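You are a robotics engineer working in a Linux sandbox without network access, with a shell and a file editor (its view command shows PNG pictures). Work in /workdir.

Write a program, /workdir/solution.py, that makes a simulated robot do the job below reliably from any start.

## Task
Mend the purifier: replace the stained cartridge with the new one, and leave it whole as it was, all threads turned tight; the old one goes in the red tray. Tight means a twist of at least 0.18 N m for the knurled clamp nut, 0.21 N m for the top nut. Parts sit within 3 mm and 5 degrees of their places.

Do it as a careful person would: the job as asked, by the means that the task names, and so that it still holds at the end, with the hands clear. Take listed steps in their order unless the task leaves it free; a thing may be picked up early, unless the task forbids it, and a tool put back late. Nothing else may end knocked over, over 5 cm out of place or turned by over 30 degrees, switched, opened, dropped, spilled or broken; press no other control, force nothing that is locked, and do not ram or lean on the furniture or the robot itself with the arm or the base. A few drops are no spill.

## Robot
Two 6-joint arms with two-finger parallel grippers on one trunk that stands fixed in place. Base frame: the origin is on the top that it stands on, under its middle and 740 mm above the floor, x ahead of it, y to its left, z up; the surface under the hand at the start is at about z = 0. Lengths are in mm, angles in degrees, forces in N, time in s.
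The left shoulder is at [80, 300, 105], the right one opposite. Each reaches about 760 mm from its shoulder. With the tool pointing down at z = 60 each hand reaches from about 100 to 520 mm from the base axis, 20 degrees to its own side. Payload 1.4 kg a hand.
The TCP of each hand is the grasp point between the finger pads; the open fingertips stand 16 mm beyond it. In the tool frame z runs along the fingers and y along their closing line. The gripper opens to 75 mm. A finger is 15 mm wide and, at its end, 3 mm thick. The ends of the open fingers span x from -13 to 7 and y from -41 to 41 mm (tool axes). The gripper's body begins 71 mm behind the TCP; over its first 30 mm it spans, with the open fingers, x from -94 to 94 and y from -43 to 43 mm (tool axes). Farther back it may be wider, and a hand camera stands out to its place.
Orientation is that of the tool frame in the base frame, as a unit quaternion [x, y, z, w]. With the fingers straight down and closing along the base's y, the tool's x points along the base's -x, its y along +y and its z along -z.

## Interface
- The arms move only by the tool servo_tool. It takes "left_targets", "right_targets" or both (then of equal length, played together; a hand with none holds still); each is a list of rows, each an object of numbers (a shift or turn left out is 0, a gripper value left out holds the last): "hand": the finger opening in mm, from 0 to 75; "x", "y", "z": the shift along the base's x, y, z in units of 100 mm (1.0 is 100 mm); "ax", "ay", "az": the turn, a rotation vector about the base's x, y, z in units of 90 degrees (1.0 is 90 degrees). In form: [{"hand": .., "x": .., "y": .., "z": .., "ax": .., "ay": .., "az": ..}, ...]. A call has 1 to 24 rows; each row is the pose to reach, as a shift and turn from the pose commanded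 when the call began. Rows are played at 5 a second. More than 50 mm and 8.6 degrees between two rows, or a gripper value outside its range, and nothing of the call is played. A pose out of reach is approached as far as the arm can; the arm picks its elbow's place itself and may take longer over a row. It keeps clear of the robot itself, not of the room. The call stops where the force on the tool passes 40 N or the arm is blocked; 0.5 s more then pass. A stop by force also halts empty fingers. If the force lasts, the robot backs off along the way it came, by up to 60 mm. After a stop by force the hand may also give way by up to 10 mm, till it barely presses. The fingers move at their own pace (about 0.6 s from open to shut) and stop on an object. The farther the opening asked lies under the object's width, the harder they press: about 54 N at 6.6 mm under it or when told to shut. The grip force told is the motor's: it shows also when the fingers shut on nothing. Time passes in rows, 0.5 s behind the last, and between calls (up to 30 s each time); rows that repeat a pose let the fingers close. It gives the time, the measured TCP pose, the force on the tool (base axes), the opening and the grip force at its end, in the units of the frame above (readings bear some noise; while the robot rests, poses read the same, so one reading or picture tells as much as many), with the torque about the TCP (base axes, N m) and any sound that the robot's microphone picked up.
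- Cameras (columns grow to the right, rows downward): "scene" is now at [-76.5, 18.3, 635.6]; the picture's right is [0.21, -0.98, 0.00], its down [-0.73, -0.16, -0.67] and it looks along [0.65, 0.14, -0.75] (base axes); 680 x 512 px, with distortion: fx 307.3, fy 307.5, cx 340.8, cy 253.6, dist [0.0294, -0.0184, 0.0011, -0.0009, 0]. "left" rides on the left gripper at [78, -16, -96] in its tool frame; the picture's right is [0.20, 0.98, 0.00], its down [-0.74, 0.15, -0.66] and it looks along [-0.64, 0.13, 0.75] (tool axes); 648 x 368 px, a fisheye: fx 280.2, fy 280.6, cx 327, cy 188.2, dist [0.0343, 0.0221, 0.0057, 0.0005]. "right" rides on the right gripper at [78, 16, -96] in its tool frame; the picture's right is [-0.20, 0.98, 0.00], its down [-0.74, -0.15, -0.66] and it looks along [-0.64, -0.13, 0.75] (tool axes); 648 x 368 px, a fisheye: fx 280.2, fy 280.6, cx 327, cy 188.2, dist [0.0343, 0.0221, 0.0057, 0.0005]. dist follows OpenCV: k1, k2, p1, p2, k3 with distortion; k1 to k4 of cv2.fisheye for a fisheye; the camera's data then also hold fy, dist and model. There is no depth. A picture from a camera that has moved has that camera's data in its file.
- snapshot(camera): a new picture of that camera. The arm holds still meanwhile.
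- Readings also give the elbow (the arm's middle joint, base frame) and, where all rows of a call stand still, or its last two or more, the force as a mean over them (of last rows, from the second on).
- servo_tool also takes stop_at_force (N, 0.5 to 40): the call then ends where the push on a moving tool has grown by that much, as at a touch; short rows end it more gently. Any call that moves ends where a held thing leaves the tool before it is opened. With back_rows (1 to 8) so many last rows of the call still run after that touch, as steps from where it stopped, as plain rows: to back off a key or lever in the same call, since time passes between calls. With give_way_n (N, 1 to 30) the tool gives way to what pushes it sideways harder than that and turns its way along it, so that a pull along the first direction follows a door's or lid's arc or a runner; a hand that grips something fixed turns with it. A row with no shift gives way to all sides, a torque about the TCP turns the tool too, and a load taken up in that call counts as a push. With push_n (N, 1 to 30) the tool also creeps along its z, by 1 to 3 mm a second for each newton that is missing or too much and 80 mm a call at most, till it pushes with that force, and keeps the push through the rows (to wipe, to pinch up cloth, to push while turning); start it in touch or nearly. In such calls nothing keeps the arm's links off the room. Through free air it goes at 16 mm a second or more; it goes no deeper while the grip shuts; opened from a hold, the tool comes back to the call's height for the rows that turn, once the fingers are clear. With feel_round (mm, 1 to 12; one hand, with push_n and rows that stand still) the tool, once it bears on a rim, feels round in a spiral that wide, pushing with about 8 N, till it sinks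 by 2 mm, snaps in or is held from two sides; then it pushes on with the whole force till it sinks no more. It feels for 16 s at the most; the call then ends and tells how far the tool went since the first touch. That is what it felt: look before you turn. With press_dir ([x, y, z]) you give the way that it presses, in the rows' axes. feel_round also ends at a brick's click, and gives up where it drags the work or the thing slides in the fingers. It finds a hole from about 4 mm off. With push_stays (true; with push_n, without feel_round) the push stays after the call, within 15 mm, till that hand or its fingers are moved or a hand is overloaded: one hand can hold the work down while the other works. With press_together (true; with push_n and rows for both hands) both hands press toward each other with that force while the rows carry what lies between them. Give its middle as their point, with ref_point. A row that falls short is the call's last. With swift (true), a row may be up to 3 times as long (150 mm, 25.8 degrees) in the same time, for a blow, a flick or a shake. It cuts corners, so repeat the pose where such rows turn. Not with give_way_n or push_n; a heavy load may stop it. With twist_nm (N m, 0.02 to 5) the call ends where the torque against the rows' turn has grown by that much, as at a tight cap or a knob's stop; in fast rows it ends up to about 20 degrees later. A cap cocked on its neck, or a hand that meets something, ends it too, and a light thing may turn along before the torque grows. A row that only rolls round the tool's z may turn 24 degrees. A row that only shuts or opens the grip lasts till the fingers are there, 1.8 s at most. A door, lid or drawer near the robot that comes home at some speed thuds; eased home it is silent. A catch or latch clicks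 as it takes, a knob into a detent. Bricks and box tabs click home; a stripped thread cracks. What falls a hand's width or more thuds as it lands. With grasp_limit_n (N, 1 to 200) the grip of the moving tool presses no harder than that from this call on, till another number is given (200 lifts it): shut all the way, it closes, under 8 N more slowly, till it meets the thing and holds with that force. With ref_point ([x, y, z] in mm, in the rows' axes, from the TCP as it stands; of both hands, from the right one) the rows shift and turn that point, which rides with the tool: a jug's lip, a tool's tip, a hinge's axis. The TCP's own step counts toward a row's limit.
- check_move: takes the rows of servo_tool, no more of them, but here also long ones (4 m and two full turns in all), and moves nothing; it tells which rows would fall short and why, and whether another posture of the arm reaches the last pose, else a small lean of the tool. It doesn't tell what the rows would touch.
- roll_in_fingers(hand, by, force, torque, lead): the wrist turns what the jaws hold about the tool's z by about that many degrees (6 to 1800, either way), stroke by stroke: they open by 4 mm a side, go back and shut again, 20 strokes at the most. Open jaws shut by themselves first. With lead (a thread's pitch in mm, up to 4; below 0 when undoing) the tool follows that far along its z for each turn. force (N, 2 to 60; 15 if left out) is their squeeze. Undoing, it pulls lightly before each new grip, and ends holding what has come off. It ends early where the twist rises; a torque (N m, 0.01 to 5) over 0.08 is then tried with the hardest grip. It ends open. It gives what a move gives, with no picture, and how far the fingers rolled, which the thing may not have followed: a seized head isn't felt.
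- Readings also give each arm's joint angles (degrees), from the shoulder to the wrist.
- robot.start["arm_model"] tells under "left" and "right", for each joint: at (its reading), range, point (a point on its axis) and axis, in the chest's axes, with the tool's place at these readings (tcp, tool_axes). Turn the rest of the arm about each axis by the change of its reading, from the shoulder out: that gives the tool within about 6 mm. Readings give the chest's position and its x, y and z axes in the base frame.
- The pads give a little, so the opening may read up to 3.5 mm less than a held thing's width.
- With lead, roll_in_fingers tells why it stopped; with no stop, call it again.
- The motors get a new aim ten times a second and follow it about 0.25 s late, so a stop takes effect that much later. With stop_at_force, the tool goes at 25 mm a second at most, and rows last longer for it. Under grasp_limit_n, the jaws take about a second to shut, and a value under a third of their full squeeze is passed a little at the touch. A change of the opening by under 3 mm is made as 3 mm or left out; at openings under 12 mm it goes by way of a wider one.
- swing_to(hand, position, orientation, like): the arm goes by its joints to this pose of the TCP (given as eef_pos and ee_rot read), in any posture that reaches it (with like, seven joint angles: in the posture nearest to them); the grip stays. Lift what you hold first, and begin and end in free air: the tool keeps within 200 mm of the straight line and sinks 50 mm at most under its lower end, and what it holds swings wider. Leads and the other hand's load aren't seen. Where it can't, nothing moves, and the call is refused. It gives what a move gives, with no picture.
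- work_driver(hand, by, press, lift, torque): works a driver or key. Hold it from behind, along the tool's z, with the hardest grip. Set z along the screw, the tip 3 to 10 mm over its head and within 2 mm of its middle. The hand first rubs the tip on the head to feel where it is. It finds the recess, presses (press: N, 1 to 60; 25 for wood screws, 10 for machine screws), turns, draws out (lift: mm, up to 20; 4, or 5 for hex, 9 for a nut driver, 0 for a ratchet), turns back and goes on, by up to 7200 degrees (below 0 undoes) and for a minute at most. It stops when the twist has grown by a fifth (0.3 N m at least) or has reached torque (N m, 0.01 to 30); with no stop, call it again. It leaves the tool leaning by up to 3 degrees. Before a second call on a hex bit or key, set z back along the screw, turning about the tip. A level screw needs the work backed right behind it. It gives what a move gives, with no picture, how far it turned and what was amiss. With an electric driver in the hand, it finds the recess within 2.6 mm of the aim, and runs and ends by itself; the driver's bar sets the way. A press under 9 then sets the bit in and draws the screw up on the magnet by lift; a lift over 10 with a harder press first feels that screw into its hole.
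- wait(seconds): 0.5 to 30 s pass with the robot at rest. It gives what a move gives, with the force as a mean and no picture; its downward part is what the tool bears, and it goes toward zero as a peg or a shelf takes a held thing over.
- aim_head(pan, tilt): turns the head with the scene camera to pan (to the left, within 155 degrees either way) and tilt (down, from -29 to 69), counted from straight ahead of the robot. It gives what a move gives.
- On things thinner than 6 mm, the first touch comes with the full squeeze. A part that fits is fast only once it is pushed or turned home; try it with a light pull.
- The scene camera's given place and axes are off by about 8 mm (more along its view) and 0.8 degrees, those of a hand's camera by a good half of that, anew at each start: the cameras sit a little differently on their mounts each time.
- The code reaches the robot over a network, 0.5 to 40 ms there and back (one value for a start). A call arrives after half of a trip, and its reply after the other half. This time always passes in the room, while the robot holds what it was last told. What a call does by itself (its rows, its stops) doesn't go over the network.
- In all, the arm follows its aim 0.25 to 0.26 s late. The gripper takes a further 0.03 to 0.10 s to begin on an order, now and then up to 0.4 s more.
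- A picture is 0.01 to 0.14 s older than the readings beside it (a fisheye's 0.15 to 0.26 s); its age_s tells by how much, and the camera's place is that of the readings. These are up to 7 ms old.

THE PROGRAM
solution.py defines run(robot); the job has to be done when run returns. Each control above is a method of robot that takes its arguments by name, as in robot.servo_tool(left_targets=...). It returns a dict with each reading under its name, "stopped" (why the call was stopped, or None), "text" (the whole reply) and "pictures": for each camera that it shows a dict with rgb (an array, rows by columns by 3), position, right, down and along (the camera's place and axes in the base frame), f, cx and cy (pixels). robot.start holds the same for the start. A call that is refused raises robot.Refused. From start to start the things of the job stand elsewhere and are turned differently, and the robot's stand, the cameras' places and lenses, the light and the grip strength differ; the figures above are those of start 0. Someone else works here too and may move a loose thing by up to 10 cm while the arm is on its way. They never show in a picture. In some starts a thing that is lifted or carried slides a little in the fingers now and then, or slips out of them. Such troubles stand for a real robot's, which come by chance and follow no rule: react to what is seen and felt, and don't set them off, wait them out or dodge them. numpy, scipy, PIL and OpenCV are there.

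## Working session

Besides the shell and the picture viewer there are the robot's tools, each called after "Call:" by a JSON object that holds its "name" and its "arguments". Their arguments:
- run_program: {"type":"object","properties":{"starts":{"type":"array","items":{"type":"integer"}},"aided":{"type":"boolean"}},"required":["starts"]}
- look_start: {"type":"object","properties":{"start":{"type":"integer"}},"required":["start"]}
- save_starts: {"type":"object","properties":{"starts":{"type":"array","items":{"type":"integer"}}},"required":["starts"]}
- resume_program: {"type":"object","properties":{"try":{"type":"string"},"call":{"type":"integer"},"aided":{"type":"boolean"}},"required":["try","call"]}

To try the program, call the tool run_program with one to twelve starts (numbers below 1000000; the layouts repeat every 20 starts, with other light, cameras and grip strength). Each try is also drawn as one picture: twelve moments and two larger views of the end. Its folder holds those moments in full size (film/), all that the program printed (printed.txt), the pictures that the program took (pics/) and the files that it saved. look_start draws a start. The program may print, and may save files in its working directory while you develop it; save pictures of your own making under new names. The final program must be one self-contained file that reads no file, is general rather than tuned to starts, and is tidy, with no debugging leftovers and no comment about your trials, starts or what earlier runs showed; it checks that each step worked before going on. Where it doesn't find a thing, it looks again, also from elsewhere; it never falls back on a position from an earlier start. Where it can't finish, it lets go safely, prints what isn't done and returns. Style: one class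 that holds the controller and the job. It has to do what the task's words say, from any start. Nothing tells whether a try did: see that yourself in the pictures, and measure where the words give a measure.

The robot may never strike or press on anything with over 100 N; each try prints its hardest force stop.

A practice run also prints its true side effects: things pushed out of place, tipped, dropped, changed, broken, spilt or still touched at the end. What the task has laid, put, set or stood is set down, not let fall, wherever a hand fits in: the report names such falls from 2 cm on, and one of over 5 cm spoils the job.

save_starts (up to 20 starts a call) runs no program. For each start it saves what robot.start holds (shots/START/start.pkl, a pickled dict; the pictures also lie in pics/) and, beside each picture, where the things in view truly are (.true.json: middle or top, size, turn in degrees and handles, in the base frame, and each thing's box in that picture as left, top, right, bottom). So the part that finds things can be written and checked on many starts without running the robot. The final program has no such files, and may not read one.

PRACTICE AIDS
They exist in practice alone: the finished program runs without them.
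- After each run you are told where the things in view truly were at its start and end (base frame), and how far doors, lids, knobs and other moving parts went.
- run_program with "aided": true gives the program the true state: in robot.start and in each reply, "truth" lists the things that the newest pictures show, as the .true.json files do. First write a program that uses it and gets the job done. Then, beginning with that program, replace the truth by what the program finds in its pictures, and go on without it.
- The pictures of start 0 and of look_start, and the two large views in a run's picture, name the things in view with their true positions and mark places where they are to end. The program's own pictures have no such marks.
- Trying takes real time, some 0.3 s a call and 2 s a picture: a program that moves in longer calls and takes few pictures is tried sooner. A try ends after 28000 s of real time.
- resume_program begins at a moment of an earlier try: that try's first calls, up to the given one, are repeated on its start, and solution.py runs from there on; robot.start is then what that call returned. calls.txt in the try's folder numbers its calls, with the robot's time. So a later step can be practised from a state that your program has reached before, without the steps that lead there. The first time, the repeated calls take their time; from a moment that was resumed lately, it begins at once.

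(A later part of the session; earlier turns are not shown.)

```bash
cd /workdir; wc -l src/*.py dev/*.py; cat src/a_head.py src/b_things.py
```

```text
   100 src/a_head.py
    57 src/b_things.py
   253 src/c_vision.py
   116 src/d_find.py
   151 src/e_arm.py
   322 src/f_class.py
   288 src/g_handle.py
    20 dev/T.py
  1287 dev/_all.py
    57 dev/base.py
     7 dev/build.py
    48 dev/dbg.py
    14 dev/e1.py
    16 dev/e2.py
    20 dev/e3.py
    17 dev/e4.py
    16 dev/e5.py
    30 dev/e6.py
    19 dev/e7.py
    31 dev/e8.py
    58 dev/f1.py
    66 dev/fake.py
    58 dev/fing.py
    48 dev/kin.py
    17 dev/mont.py
    15 dev/r1.py
     8 dev/t1.py
    29 dev/t2.py
    14 dev/t3.py
    42 dev/t4.py
    28 dev/t5.py
    12 dev/t6.py
   117 dev/vis.py
    62 dev/x2.py
  3443 total
"""Replace the stained cartridge of a water purifier with a two-armed robot.

The purifier is a stack on a rod: cartridge, pressure disc, clamp nut, housing, top nut.
The parts come off one by one and are parked on the table, the old cartridge goes in the
red tray, and the stack is rebuilt round the new one.

The arms' readings are millimetres and degrees off, so every step is aimed by the hand's
camera: models of the things are fitted to the edges in its pictures, and each sight of
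the purifier also refines a model of that arm's error.

Lengths are in mm and angles in degrees. A pose is a 4 x 4 matrix in the base frame.
"""
from types import SimpleNamespace as Record

import cv2
import numpy as np
from numpy.linalg import inv, norm
from scipy.spatial.transform import Rotation


# ---------------------------------------------------------------- geometry

UP = np.array([0.0, 0.0, 1.0])


def unit(vectors):
    return vectors / (norm(vectors, axis=-1, keepdims=True) + 1e-12)


def wrapped(angle):
    return (angle + 180) % 360 - 180


def bearing(vector):
    return np.degrees(np.arctan2(vector[1], vector[0]))


def pose(position=(0, 0, 0), turn=(0, 0, 0)):
    """The pose with this position and rotation vector."""
    result = np.eye(4)
    result[:3, :3] = cv2.Rodrigues(np.radians(np.asarray(turn, float)))[0]
    result[:3, 3] = position
    return result


def turn_of(transform):
    return Rotation.from_matrix(transform[:3, :3]).as_rotvec(degrees=True)


def moved(transform, points):
    return np.asarray(points) @ transform[:3, :3].T + transform[:3, 3]


def nudged(transform, change, pivot):
    """Shift by change[:3] and turn by change[3:] about the pivot."""
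    return pose(pivot + change[:3], change[3:]) @ pose(-pivot) @ transform


def tilt_of(transform):
    return np.degrees(np.arccos(np.clip(transform[2, 2], -1, 1)))


def circle(radius, height, count=48):
    angles = np.linspace(0, 2 * np.pi, count, endpoint=False)
    return np.c_[radius * np.cos(angles), radius * np.sin(angles), np.full(count, height)]


def cylinder(radius, low, high, colour, fillet=0.0, rims=(), bore=-np.inf):
    """A solid is a convex core swollen by a fillet. rims: the radii of sharp edges on its faces."""
    inner = radius - fillet

    def distance(points):
        off_axis = np.hypot(points[..., 0], points[..., 1])
        across = np.maximum(off_axis - inner, bore - off_axis)
        along = np.abs(points[..., 2] - (low + high) / 2) - (high - low) / 2 + fillet
        outside = np.hypot(np.maximum(across, 0), np.maximum(along, 0))
        return outside + np.minimum(np.maximum(across, along), 0) - fillet

    core = np.vstack([circle(inner, low + fillet), circle(inner, high - fillet)])
    rims = [(circle(size, height, 24), facing) for size in rims for height, facing in ((high, UP), (low, -UP))]
    return Record(core=core, fillet=fillet, colour=colour, distance=distance, rims=rims)


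def box(low, high, colour, fillet=0.0):
    low, high = np.array(low, float) + fillet, np.array(high, float) - fillet

    def distance(points):
        beyond = np.maximum(low - points, points - high)
        return norm(np.maximum(beyond, 0), axis=-1) + np.minimum(beyond.max(-1), 0) - fillet

    core = np.array(np.meshgrid(*zip(low, high))).reshape(3, -1).T
    return Record(core=core, fillet=fillet, colour=colour, distance=distance, rims=[])


def raised(solid, height):
    offset = height * UP
    return Record(core=solid.core + offset, fillet=solid.fillet, colour=solid.colour,
                  distance=lambda points: solid.distance(points - offset),
                  rims=[(rim + offset, facing) for rim, facing in solid.rims])


# ---------------------------------------------------------------- the things

def cartridge(colour):
    return [cylinder(21, 28.4, 35, "blue", rims=(6.2, 21)), cylinder(20.7, -28.4, 28.4, colour),
            cylinder(21, -35, -28.4, "blue", rims=(6.2, 21))]


def part(solids, radius, height, seat, grip, width, lead=0.0):
    """A part's origin is its middle. seat: the height of its underside in the purifier; grip: how far
    under its top it is gripped; width: what the fingers then read; lead: the pitch of its thread."""
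    return Record(solids=solids, radius=radius, height=height, seat=seat, grip=grip, width=width, lead=lead)


PARTS = {
    "top nut": part([cylinder(16.45, -9, 9, "blue", 1.5)], 16, 18, 134, 4.5, 30.5, lead=1.0),
    "housing": part([cylinder(29, -55, 55, "black", rims=(4, 29))], 29, 110, 24, 18, 57),
    "clamp nut": part([cylinder(13.15, -7, 7, "brass", rims=(4.2, 13.15))], 13, 14, 106, 2, 24, lead=1.25),
    "disc": part([cylinder(20.1, -6.3, 6, "orange", rims=(4.7, 20.1))], 20, 12, 94, 0, 36.5),
    "old cartridge": part(cartridge("table"), 21, 70, 24, 14, 38),
    "new cartridge": part(cartridge("white"), 21, 70, 24, 14, 38),
}
ROD_TIP = 144.0
FOOT = box([-69.3, -56.15, 0], [69.3, 56.15, 22.8], "white", 9.1)
FRAME = [FOOT, cylinder(35.5, 22, 29.5, None, bore=31), cylinder(5.7, 22, 31, "blue", 1.5),
         cylinder(3.9, 30, 117, None, 1.0), cylinder(2.65, 113, ROD_TIP, None, 1.3)]
# The foot's outline doesn't tell at which end the spout is, so both ends are kept clear.
SPOUTS = [box([45, 25, 0], [100, 55, 112], None), box([-100, -55, 0], [-45, -25, 112], None)]
TRAY, TRAY_FLOOR = [box([-65, -55, 0], [65, 55, 30], "red", 8)], 4.0
LEAFLET, LEAFLET_LEAN = [box([0, -240, -60], [80, 240, 330], "white")], 36.0
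MAST = [cylinder(50, 0, 700, None)]
ARM_BASE = [cylinder(98, 0, 100, None), cylinder(55, 0, 160, None)]


def seated(name):
    """The solids of a part at its place in the purifier."""
    return [raised(solid, PARTS[name].seat + PARTS[name].height / 2) for solid in PARTS[name].solids]


# ---------------------------------------------------------------- the hands

HANDS = ("left", "right")
GRIP_POINT = np.array([-1.5, 0.0, 7.0])
MOUNTS = {"left": pose([78.3, -16.2, -96.1], [-34.38, -27.93, 74.69]),
          "right": pose([78.3, 16.2, -96.1], [-29.5, -36.25, 96.82])}
# Corners of a finger's outline in tool axes; y counts outward from its pad.
FINGER_BACK = np.array([[6.4, 0.2, 14.2], [7.2, 2.75, 14.2], [7.2, 7.6, -13.3], [7.4, 23.3, -51.4]])
FINGER_FRONT = np.array([[6.4, 0.2, 14.2], [-4.6, -0.15, 13.15], [-32.9, 0.95, -18.6]])


def finger_distance(points, opening):
    """About how far points in tool axes lie outside the fingers and the gripper's body."""
    x, y, z = points[..., 0], np.abs(points[..., 1]) - opening / 2, points[..., 2]
    thickness = np.interp(z, [-70, -51, -13.3, 14.2], [25, 23.3, 7.6, 2.7])
    finger = np.max([z - 14.2, x - 7.2, 0.75 * (0.89 * (z - 13.2) - 4.6 - x), -y, y - thickness], axis=0)
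    return np.minimum(finger, np.max([z + 68, x - 25, np.abs(points[..., 1]) - 65], axis=0))
```

```bash
cd /workdir; cat src/c_vision.py src/d_find.py
```

```text
# ---------------------------------------------------------------- cameras and colours

TABLE_RGB = np.array([125.0, 82.0, 50.0])
# How things look once a picture is balanced to give the table the colour above.
SHADES = {
    "table": [(125, 82, 50), (70, 45, 27), (160, 115, 85), (140, 85, 40)],
    "wood": [(170, 135, 85), (110, 88, 55)],
    "white": [(200, 200, 195), (135, 135, 130), (150, 132, 115)],
    "black": [(30, 30, 30), (62, 62, 62), (58, 48, 44)],
    "blue": [(45, 95, 190), (22, 42, 90), (75, 115, 180), (75, 90, 108), (48, 58, 72)],
    "orange": [(225, 122, 28), (195, 108, 42), (135, 70, 22)],
    "brass": [(150, 114, 50), (110, 82, 32), (105, 68, 20), (65, 43, 12)],
    "red": [(160, 42, 38), (90, 20, 18), (190, 80, 72)],
}


def colour_features(rgb):
    red, green, blue = np.moveaxis(np.log(np.asarray(rgb, np.float32) + 6), -1, 0)
    return np.stack([(red - green) / 0.06, (blue - green) / 0.09, (red + green + blue) / 0.75], -1)


def colour_maps(image):
    """For each colour, how likely each pixel is to show it."""
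    features = colour_features(np.maximum(cv2.GaussianBlur(image, (0, 0), 0.8), 0))
    maps = {name: sum((1 + np.sum((features - shade) ** 2, -1) / 8) ** -5 for shade in colour_features(shades))
            for name, shades in SHADES.items()}
    total = sum(maps.values())
    return {name: weight / total for name, weight in maps.items()}


def lens_of(picture):
    return Record(focal=np.array([picture["f"], picture["fy"]]), centre=np.array([picture["cx"], picture["cy"]]),
                  dist=np.array(picture["dist"], float), fisheye=picture["model"] == "fisheye")


def given_pose(picture):
    result = pose(picture["position"])
    result[:3, :3] = Rotation.from_matrix(np.array([picture[k] for k in ("right", "down", "along")]).T).as_matrix()
    return result


def pixels(view, points):
    """Where points of the base frame show in the view."""
    local, k = (points - view.pose[:3, 3]) @ view.pose[:3, :3], view.lens.dist
    if view.lens.fisheye:
        across = np.hypot(local[..., 0], local[..., 1]) + 1e-9
        angle = np.arctan2(across, local[..., 2])
        flat = local[..., :2] * (angle * np.polyval([*k[::-1], 1], angle ** 2) / across)[..., None]
    else:
        x, y = np.clip(np.moveaxis(local[..., :2] / np.maximum(local[..., 2:], 1), -1, 0), -1.6, 1.6)
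        square = x * x + y * y
        gain = np.polyval([k[4], k[1], k[0], 1], square)
        flat = np.stack([x * gain + 2 * k[2] * x * y + k[3] * (square + 2 * x * x),
                         y * gain + 2 * k[3] * x * y + k[2] * (square + 2 * y * y)], -1)
    return flat * view.lens.focal + view.lens.centre


def rays(view, spots):
    """The directions in the base frame that these pixels look along."""
    flat = (np.asarray(spots, float) - view.lens.centre) / view.lens.focal
    if view.lens.fisheye:
        angles = np.linspace(0, 1.6, 400)
        angle = np.interp(norm(flat, axis=1), angles * np.polyval([*view.lens.dist[::-1], 1], angles ** 2), angles)
        local = np.c_[unit(flat) * np.sin(angle)[:, None], np.cos(angle)]
    else:
        local = np.c_[cv2.undistortPoints(flat[:, None], np.eye(3), view.lens.dist)[:, 0], np.ones(len(flat))]
    return unit(local) @ view.pose[:3, :3].T


def sampled(image, spots):
    spots = np.asarray(spots, np.float32)
    grid = spots if spots.ndim == 3 else spots[None]
    values = cv2.remap(image, grid[..., 0], grid[..., 1], cv2.INTER_LINEAR, borderMode=cv2.BORDER_CONSTANT)
    return values if spots.ndim == 3 else values[0]


def in_frame(view, spots, margin=4):
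    height, width = view.image.shape[:2]
    inside = np.all((spots > margin) & (spots < [width - 1 - margin, height - 1 - margin]), -1)
    return inside & (norm((spots - view.lens.centre) / view.lens.focal, axis=-1) < 1.1)


def make_view(picture, camera_pose, tool=None, opening=0.0):
    """A picture with the pose of its camera, balanced on the colour of the table."""
    view = Record(lens=lens_of(picture), pose=camera_pose, tool=tool, opening=opening)
    image = picture["rgb"].astype(np.float32)
    spots = np.mgrid[3:image.shape[1]:6, 3:image.shape[0]:6].reshape(2, -1).T
    colours = image[spots[:, 1], spots[:, 0]] + 1
    ratios = colours[:, 1:] / colours[:, :1]
    table = np.all((ratios > [0.5, 0.25]) & (ratios < [0.76, 0.58]), 1) & (rays(view, spots)[:, 2] < -0.6)
    if table.sum() > 100:
        image *= (TABLE_RGB / np.median(colours[table], 0)).astype(np.float32)
    view.image = cv2.GaussianBlur(image, (0, 0), 0.5)
    view.colours = colour_maps(image)
    return view


# ---------------------------------------------------------------- fitting models to edges

def silhouette(solid, eye, spacing):
    """Points along the solid's outline as seen from the eye, with tangents and outward normals."""
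    middle = solid.core.mean(0)
    sight, offsets = unit(middle - eye), solid.core - eye
    across = unit(np.cross(sight, [0.3, 0.5, 0.8]))
    flat = offsets @ np.c_[across, np.cross(sight, across)] / np.maximum(offsets @ sight, 1)[:, None]
    corners = solid.core[cv2.convexHull(flat.astype(np.float32), returnPoints=False)[:, 0]]
    sides = np.roll(corners, -1, 0) - corners
    normals = unit(np.cross(corners - eye, sides))
    normals *= np.sign(np.sum(normals * (corners - middle), 1))[:, None]
    lengths = np.r_[0, np.cumsum(norm(sides, axis=1))]
    place = np.interp(np.arange(spacing / 2, lengths[-1], spacing), lengths, np.arange(len(lengths)))
    side, share = place.astype(int), place[:, None] % 1
    return corners[side] + share * sides[side] + solid.fillet * normals[side], unit(sides)[side], normals[side]


def unhidden(view, points, screens):
    """Which points are hidden neither by the fingers nor by the screens, pairs of pose and solids."""
    toward = view.pose[:3, 3] - points
    reach = norm(toward, axis=1)[:, None]
    steps = np.arange(2.5, min(reach.max(), 420), 2.5)
    path = points[:, None] + unit(toward)[:, None] * np.minimum(steps, reach)[..., None]
    clear = in_frame(view, pixels(view, points))
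    for placed, solids in screens:
        local = moved(inv(placed), path)
        for solid in solids:
            clear &= solid.distance(local).min(1) > 0.2
    if view.tool is not None:
        clear &= finger_distance(moved(inv(view.tool), path), view.opening).min(1) > 1.0
    return clear


def model_edges(view, solids, placed, screens, with_rims):
    """The edges of a body that the view should show, in the body's axes."""
    eye, edges = moved(inv(placed), view.pose[:3, 3]), []
    for solid in solids:
        lines = [(*silhouette(solid, eye, max(2.0, norm(eye) / 90)), solid.colour)]
        for rim, facing in solid.rims if with_rims else []:
            if (eye - rim[0]) @ facing > 0:
                outward = unit(rim - rim.mean(0))
                inner = (solid.distance(rim + outward) < 0.5) | (outward @ unit(eye - rim.mean(0)) > 0.2)
                lines.append((rim[inner], np.cross(UP, outward)[inner], outward[inner], None))
        others = [(placed, [other for other in solids if other is not solid]), *screens]
        for points, tangents, normals, colour in lines:
            seen = unhidden(view, moved(placed, points), others) if len(points) else []
            if np.any(seen):
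                edges.append(Record(points=points[seen], tangents=tangents[seen], normals=normals[seen], colour=colour))
    return edges


def projected_edge(view, edge, placed):
    """An edge's pixels and its outward normals in the picture."""
    spots, ahead, beside = (pixels(view, moved(placed, edge.points + 0.1 * step))
                            for step in (0, edge.tangents, edge.normals))
    across = unit(ahead - spots)[:, ::-1] * [-1, 1]
    return spots, across * np.sign(np.sum(across * (beside - spots), 1))[:, None]


def match_edge(view, edge, placed, reach):
    """Search across an edge for where it is in the picture: spots, normals and weights."""
    spots, across = projected_edge(view, edge, placed)
    along = across[:, ::-1] * [-1, 1]
    offsets = np.arange(-reach - 3, reach + 3.1, 0.5)
    line = spots[:, None] + offsets[:, None] * across[:, None]
    profile = sum(sampled(view.image, line + step * along[:, None]) for step in (-1, 0, 1)) / 3
    contrast = 10 * norm(profile[:, 8:-4] - profile[:, 4:-8], axis=2) / np.sqrt(profile[:, 6:-6].mean(2) + 40)
    score, offsets = contrast, offsets[6:-6]
    if edge.colour:
        likeness = sampled(view.colours[edge.colour], line)
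        score = contrast * (0.15 + likeness[:, :-12]) * (1.2 - likeness[:, 12:])
    rows = np.arange(len(spots))
    rough = np.argmax(np.minimum(score, 30 + 0.2 * score) * np.exp(-0.5 * (offsets / reach) ** 2), 1)
    best = np.argmax(contrast * (np.abs(np.arange(len(offsets)) - rough[:, None]) <= 2), 1).clip(1, len(offsets) - 2)
    before, peak, after = (contrast[rows, best + step] for step in (-1, 0, 1))
    shift = offsets[best] + 0.25 * np.clip((before - after) / np.minimum(before - 2 * peak + after, -1e-6), -2, 2)
    weights = np.clip((score[rows, rough] - 4) / 14, 0, 1) * (peak >= np.maximum(before, after))
    return spots + shift[:, None] * across, across, weights


def match_shift(view, edges, placed, reach):
    """Like match_edge for a body that may be far off: all its edges are slid together."""
    spots, across = map(np.concatenate, zip(*(projected_edge(view, edge, placed) for edge in edges)))
    shifts = np.mgrid[-reach:reach + 1:2, -reach:reach + 1:2].reshape(2, -1).T
    score = np.zeros(len(shifts))
    for edge in edges:
        if edge.colour not in (None, "table"):
            own, outward = projected_edge(view, edge, placed)
            inside, outside = (sampled(view.colours[edge.colour], shifts[:, None] + own + side * outward)
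                               for side in (-4, 4))
            score += np.sum(inside * (1.2 - outside), 1)
    best = shifts[np.argmax((score + 1) * (1 - 0.2 * np.sum(shifts ** 2, 1) / reach ** 2))]
    return spots + best, across, np.full(len(spots), 20.0)


def fit_edges(view, edges_at, start, prior, pivot, reaches):
    """Fit a body's pose to the picture, given the covariance of its shift and its turn about the pivot.

    support is the share of its visible edges that were found where they should be."""
    change, stiffness = np.zeros(6), inv(prior)
    result = Record(pose=start, change=change, covariance=prior, support=0.0, count=0)
    for reach in reaches:
        edges = edges_at(result.pose, reach)
        if not edges:
            return Record(pose=start, change=np.zeros(6), covariance=prior, support=0.0, count=0)
        points = np.vstack([edge.points for edge in edges])
        if reach > 12:
            spots, across, weights = match_shift(view, edges, result.pose, reach)
        else:
            matches = [match_edge(view, edge, result.pose, reach) for edge in edges]
            spots, across, weights = map(np.concatenate, zip(*matches))

        def misses(trial):
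            return np.sum((pixels(view, moved(nudged(start, trial, pivot), points)) - spots) * across, 1)

        for width in (0.5, 0.3, 0.2, 0.2):
            miss = misses(change)
            slopes = np.array([misses(change + 0.01 * axis) - miss for axis in np.eye(6)]).T / 0.01
            trust = weights / (1 + (miss / (width * reach + 0.2)) ** 2) / (0.4 * reach + 0.2) ** 2
            covariance = inv(slopes.T @ (trust[:, None] * slopes) + stiffness)
            change = change - covariance @ (slopes.T @ (trust * miss) + stiffness @ change)
        found = (weights > 0.2) & (np.abs(misses(change)) < 1.0)
        result = Record(pose=nudged(start, change, pivot), change=change, covariance=covariance,
                        support=found.mean(), count=int(found.sum()))
    return result


def fit_body(view, solids, start, prior, screens=(), pivot=None, reaches=(20, 9, 6, 4, 3, 2, 2)):
    return fit_edges(view, lambda placed, reach: model_edges(view, solids, placed, screens, reach <= 6),
                     start, prior, start[:3, 3] if pivot is None else pivot, reaches)


def spread(shift, turn, axes=np.eye(4)):
    """The covariance of a shift and a turn with these deviations along these axes."""
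    frame = np.kron(np.eye(2), axes[:3, :3])
    return frame @ np.diag(np.r_[np.broadcast_to(shift, 3), np.broadcast_to(turn, 3)] ** 2.0) @ frame.T


def finger_edges(view):
    """The outline of both fingers in tool axes."""
    eye, edges = moved(inv(view.tool), view.pose[:3, 3]), []
    for side in (-1, 1):
        lines = [(FINGER_BACK, 1, (3, 14, 16))]
        if view.opening / 2 - side * eye[1] > 10:
            lines.append((FINGER_FRONT, -1, (4, 24)))
        for corners, outward, counts in lines:
            corners = (corners + [0, view.opening / 2, 0]) * [1, side, 1]
            for first, last, count in zip(corners, corners[1:], counts):
                share = np.linspace(0.25, 0.75, count) if count < 5 else np.linspace(0.08, 0.85, count)
                edges.append(Record(points=first + share[:, None] * (last - first), colour="black",
                                    tangents=np.tile(unit(last - first), (count, 1)),
                                    normals=np.tile([0, outward * side, 0] if count > 3 else UP, (count, 1))))
    return edges


# ---------------------------------------------------------------- finding things

def outlines(view, solids, placed):
    """The solids' outlines in the picture with their colours, the farthest first."""
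    eye = moved(inv(placed), view.pose[:3, 3])
    ordered = sorted(solids, key=lambda solid: -norm(solid.core.mean(0) - eye))
    return [(pixels(view, moved(placed, silhouette(solid, eye, 3.0)[0])), solid.colour) for solid in ordered]


def open_pixels(view, screens):
    """A mask of the pixels that show neither the hand's own fingers nor one of the screens."""
    height, width = view.image.shape[:2]
    spots = np.mgrid[0:height:4, 0:width:4][::-1].reshape(2, -1).T + 1.5
    clear = in_frame(view, spots, 0)
    if view.tool is not None:
        path = view.pose[:3, 3] + rays(view, spots)[:, None] * np.arange(50, 180, 3.0)[:, None]
        clear &= finger_distance(moved(inv(view.tool), path), view.opening).min(1) > 1.5
    mask = np.kron(clear.reshape(-(-height // 4), -1), np.ones((4, 4))).astype(np.uint8)[:height, :width].copy()
    for placed, solids in screens:
        if (placed[:3, 3] - view.pose[:3, 3]) @ view.pose[:3, 2] > 30:
            for outline, _ in outlines(view, solids, placed):
                cv2.fillPoly(mask, [np.int32(np.round(outline))], 0)
    return mask > 0


def resemblance(view, solids, placed, usable):
    """From 0 to 1, how well the colours in and round the body's outline agree with it."""
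    drawn = outlines(view, solids, placed)
    corners = np.vstack([outline for outline, _ in drawn])
    rim = int(np.clip(0.12 * np.ptp(corners, axis=0).min(), 2, 12))
    left, top = np.maximum(np.floor(corners.min(0)).astype(int) - rim - 1, 0)
    right, bottom = np.maximum(np.ceil(corners.max(0)).astype(int) + rim + 2, 0)
    window = np.s_[top:bottom, left:right]
    labels = np.zeros(usable[window].shape, np.uint8)
    if not labels.size:
        return 0.0
    for label, (outline, _) in enumerate(drawn, 1):
        cv2.fillPoly(labels, [np.int32((outline - [left, top]) * 16)], label, shift=4)
    scores, areas = [], []
    for label, (_, colour) in enumerate(drawn, 1):
        inside = (labels == label) & usable[window]
        if colour and inside.sum() > 5:
            around = cv2.dilate(inside.astype(np.uint8), np.ones((2 * rim + 1,) * 2)) > 0
            around &= (labels == 0) & usable[window]
            likeness = view.colours[colour][window]
            spill = likeness[around].mean() if around.any() and colour != "table" else 0.0
            scores.append(likeness[inside].mean() * (1 - 0.8 * spill))
            areas.append(inside.sum())
    whole = cv2.contourArea(cv2.convexHull(corners.astype(np.float32)))
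    return np.average(scores, weights=np.sqrt(areas)) * min(1.0, 1.8 * sum(areas) / whole) if scores else 0.0


def stances_of(name):
    """The poses that a part can rest in on a level top."""
    size = PARTS[name]
    lying = [pose(size.radius * UP, [0, 0, yaw]) @ pose(turn=[0, 90, 0]) for yaw in range(0, 360, 15)]
    return [pose(size.height / 2 * UP), *lying]


def find_body(view, solids, stances, floor_at, screens=(), last=None):
    """Fit the body at its last place and at patches of its first solid's colour; the fits, best first.

    floor_at gives the height that the body would rest on at a place, or None where it can't be."""
    usable, eye, key = open_pixels(view, screens), view.pose[:3, 3], solids[0]
    mask = ((view.colours[key.colour] > 0.45) & usable).astype(np.uint8)
    _, _, sizes, middles = cv2.connectedComponentsWithStats(cv2.morphologyEx(mask, cv2.MORPH_OPEN, np.ones((2, 2))))
    guesses = [] if last is None else [(resemblance(view, solids, last, usable), last)]
    for area, ray in zip(sizes[1:, cv2.CC_STAT_AREA], rays(view, middles)[1:]):
        trials = []
        for stance in stances if ray[2] < -0.2 else []:
            middle = moved(stance, key.core.mean(0))
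            floor = floor_at(eye + ray * (middle[2] - eye[2]) / ray[2])
            if floor is not None:
                distance = (middle[2] + floor - eye[2]) / ray[2]
                placed = pose(eye + ray * distance - middle) @ stance
                if 0.06 < area / (np.ptp(key.core, axis=0).max() * view.lens.focal[0] / distance) ** 2 < 3:
                    trials.append((resemblance(view, solids, placed, usable), placed))
        guesses += sorted(trials, key=lambda trial: -trial[0])[:2]
    fits = []
    for score, placed in sorted(guesses, key=lambda guess: -guess[0])[:4]:
        if score > 0.15:
            size = np.ptp(np.vstack([solid.core for solid in solids]), axis=0).max()
            scale = size * view.lens.focal[0] / norm(placed[:3, 3] - eye)
            reaches = [reach for reach in (16, 12, 9, 6) if reach < scale / 4] + [4, 3, 2, 2]
            prior = spread([15, 15, 0.5 if view.tool is None else 4], [0.7, 0.7, 12])
            fit = fit_body(view, solids, placed, prior, screens, reaches=reaches)
            fit.score = resemblance(view, solids, fit.pose, usable) * min(1.0, 0.4 + fit.support)
            fits.append(fit)
    return sorted(fits, key=lambda fit: -fit.score)


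def find_leaflet(view):
    """The pose of the leaning leaflet, from the nearest long line between table and white, or None."""
    along = np.arange(-205, 206, 10.0)
    fronts, middles = np.mgrid[330:580:5, -400:451:25].reshape(2, -1)
    found = []
    for yaw in range(-24, 25, 2):
        def shown(colour, back, height):
            line = moved(pose(turn=[0, 0, yaw]), np.c_[np.full_like(along, back), along, np.full_like(along, height)])
            return sampled(view.colours[colour], pixels(view, np.c_[fronts, middles, 0 * fronts][:, None] + line))

        scores = np.mean(shown("table", -9, 0) * shown("white", 5, 7) * (0.5 + 0.5 * shown("white", 110, 150)), 1)
        found += [(score, front, middle, yaw) for score, front, middle in zip(scores, fronts, middles) if score > 0.35]
    if not found:
        return None
    _, front, middle, yaw = max(found, key=lambda line: line[0] - line[1] / 600)
    return pose([front, middle, 0], [0, 0, yaw]) @ pose(turn=[0, LEAFLET_LEAN, 0])


def bare_table(view, points, screens=()):
    """Which points of the table the view shows as bare, and which it shows at all."""
    spots = pixels(view, points)
    seen = sampled(open_pixels(view, screens).astype(np.float32), spots) > 0.9
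    return seen & (sampled(view.colours["table"], spots) > 0.4), seen
```

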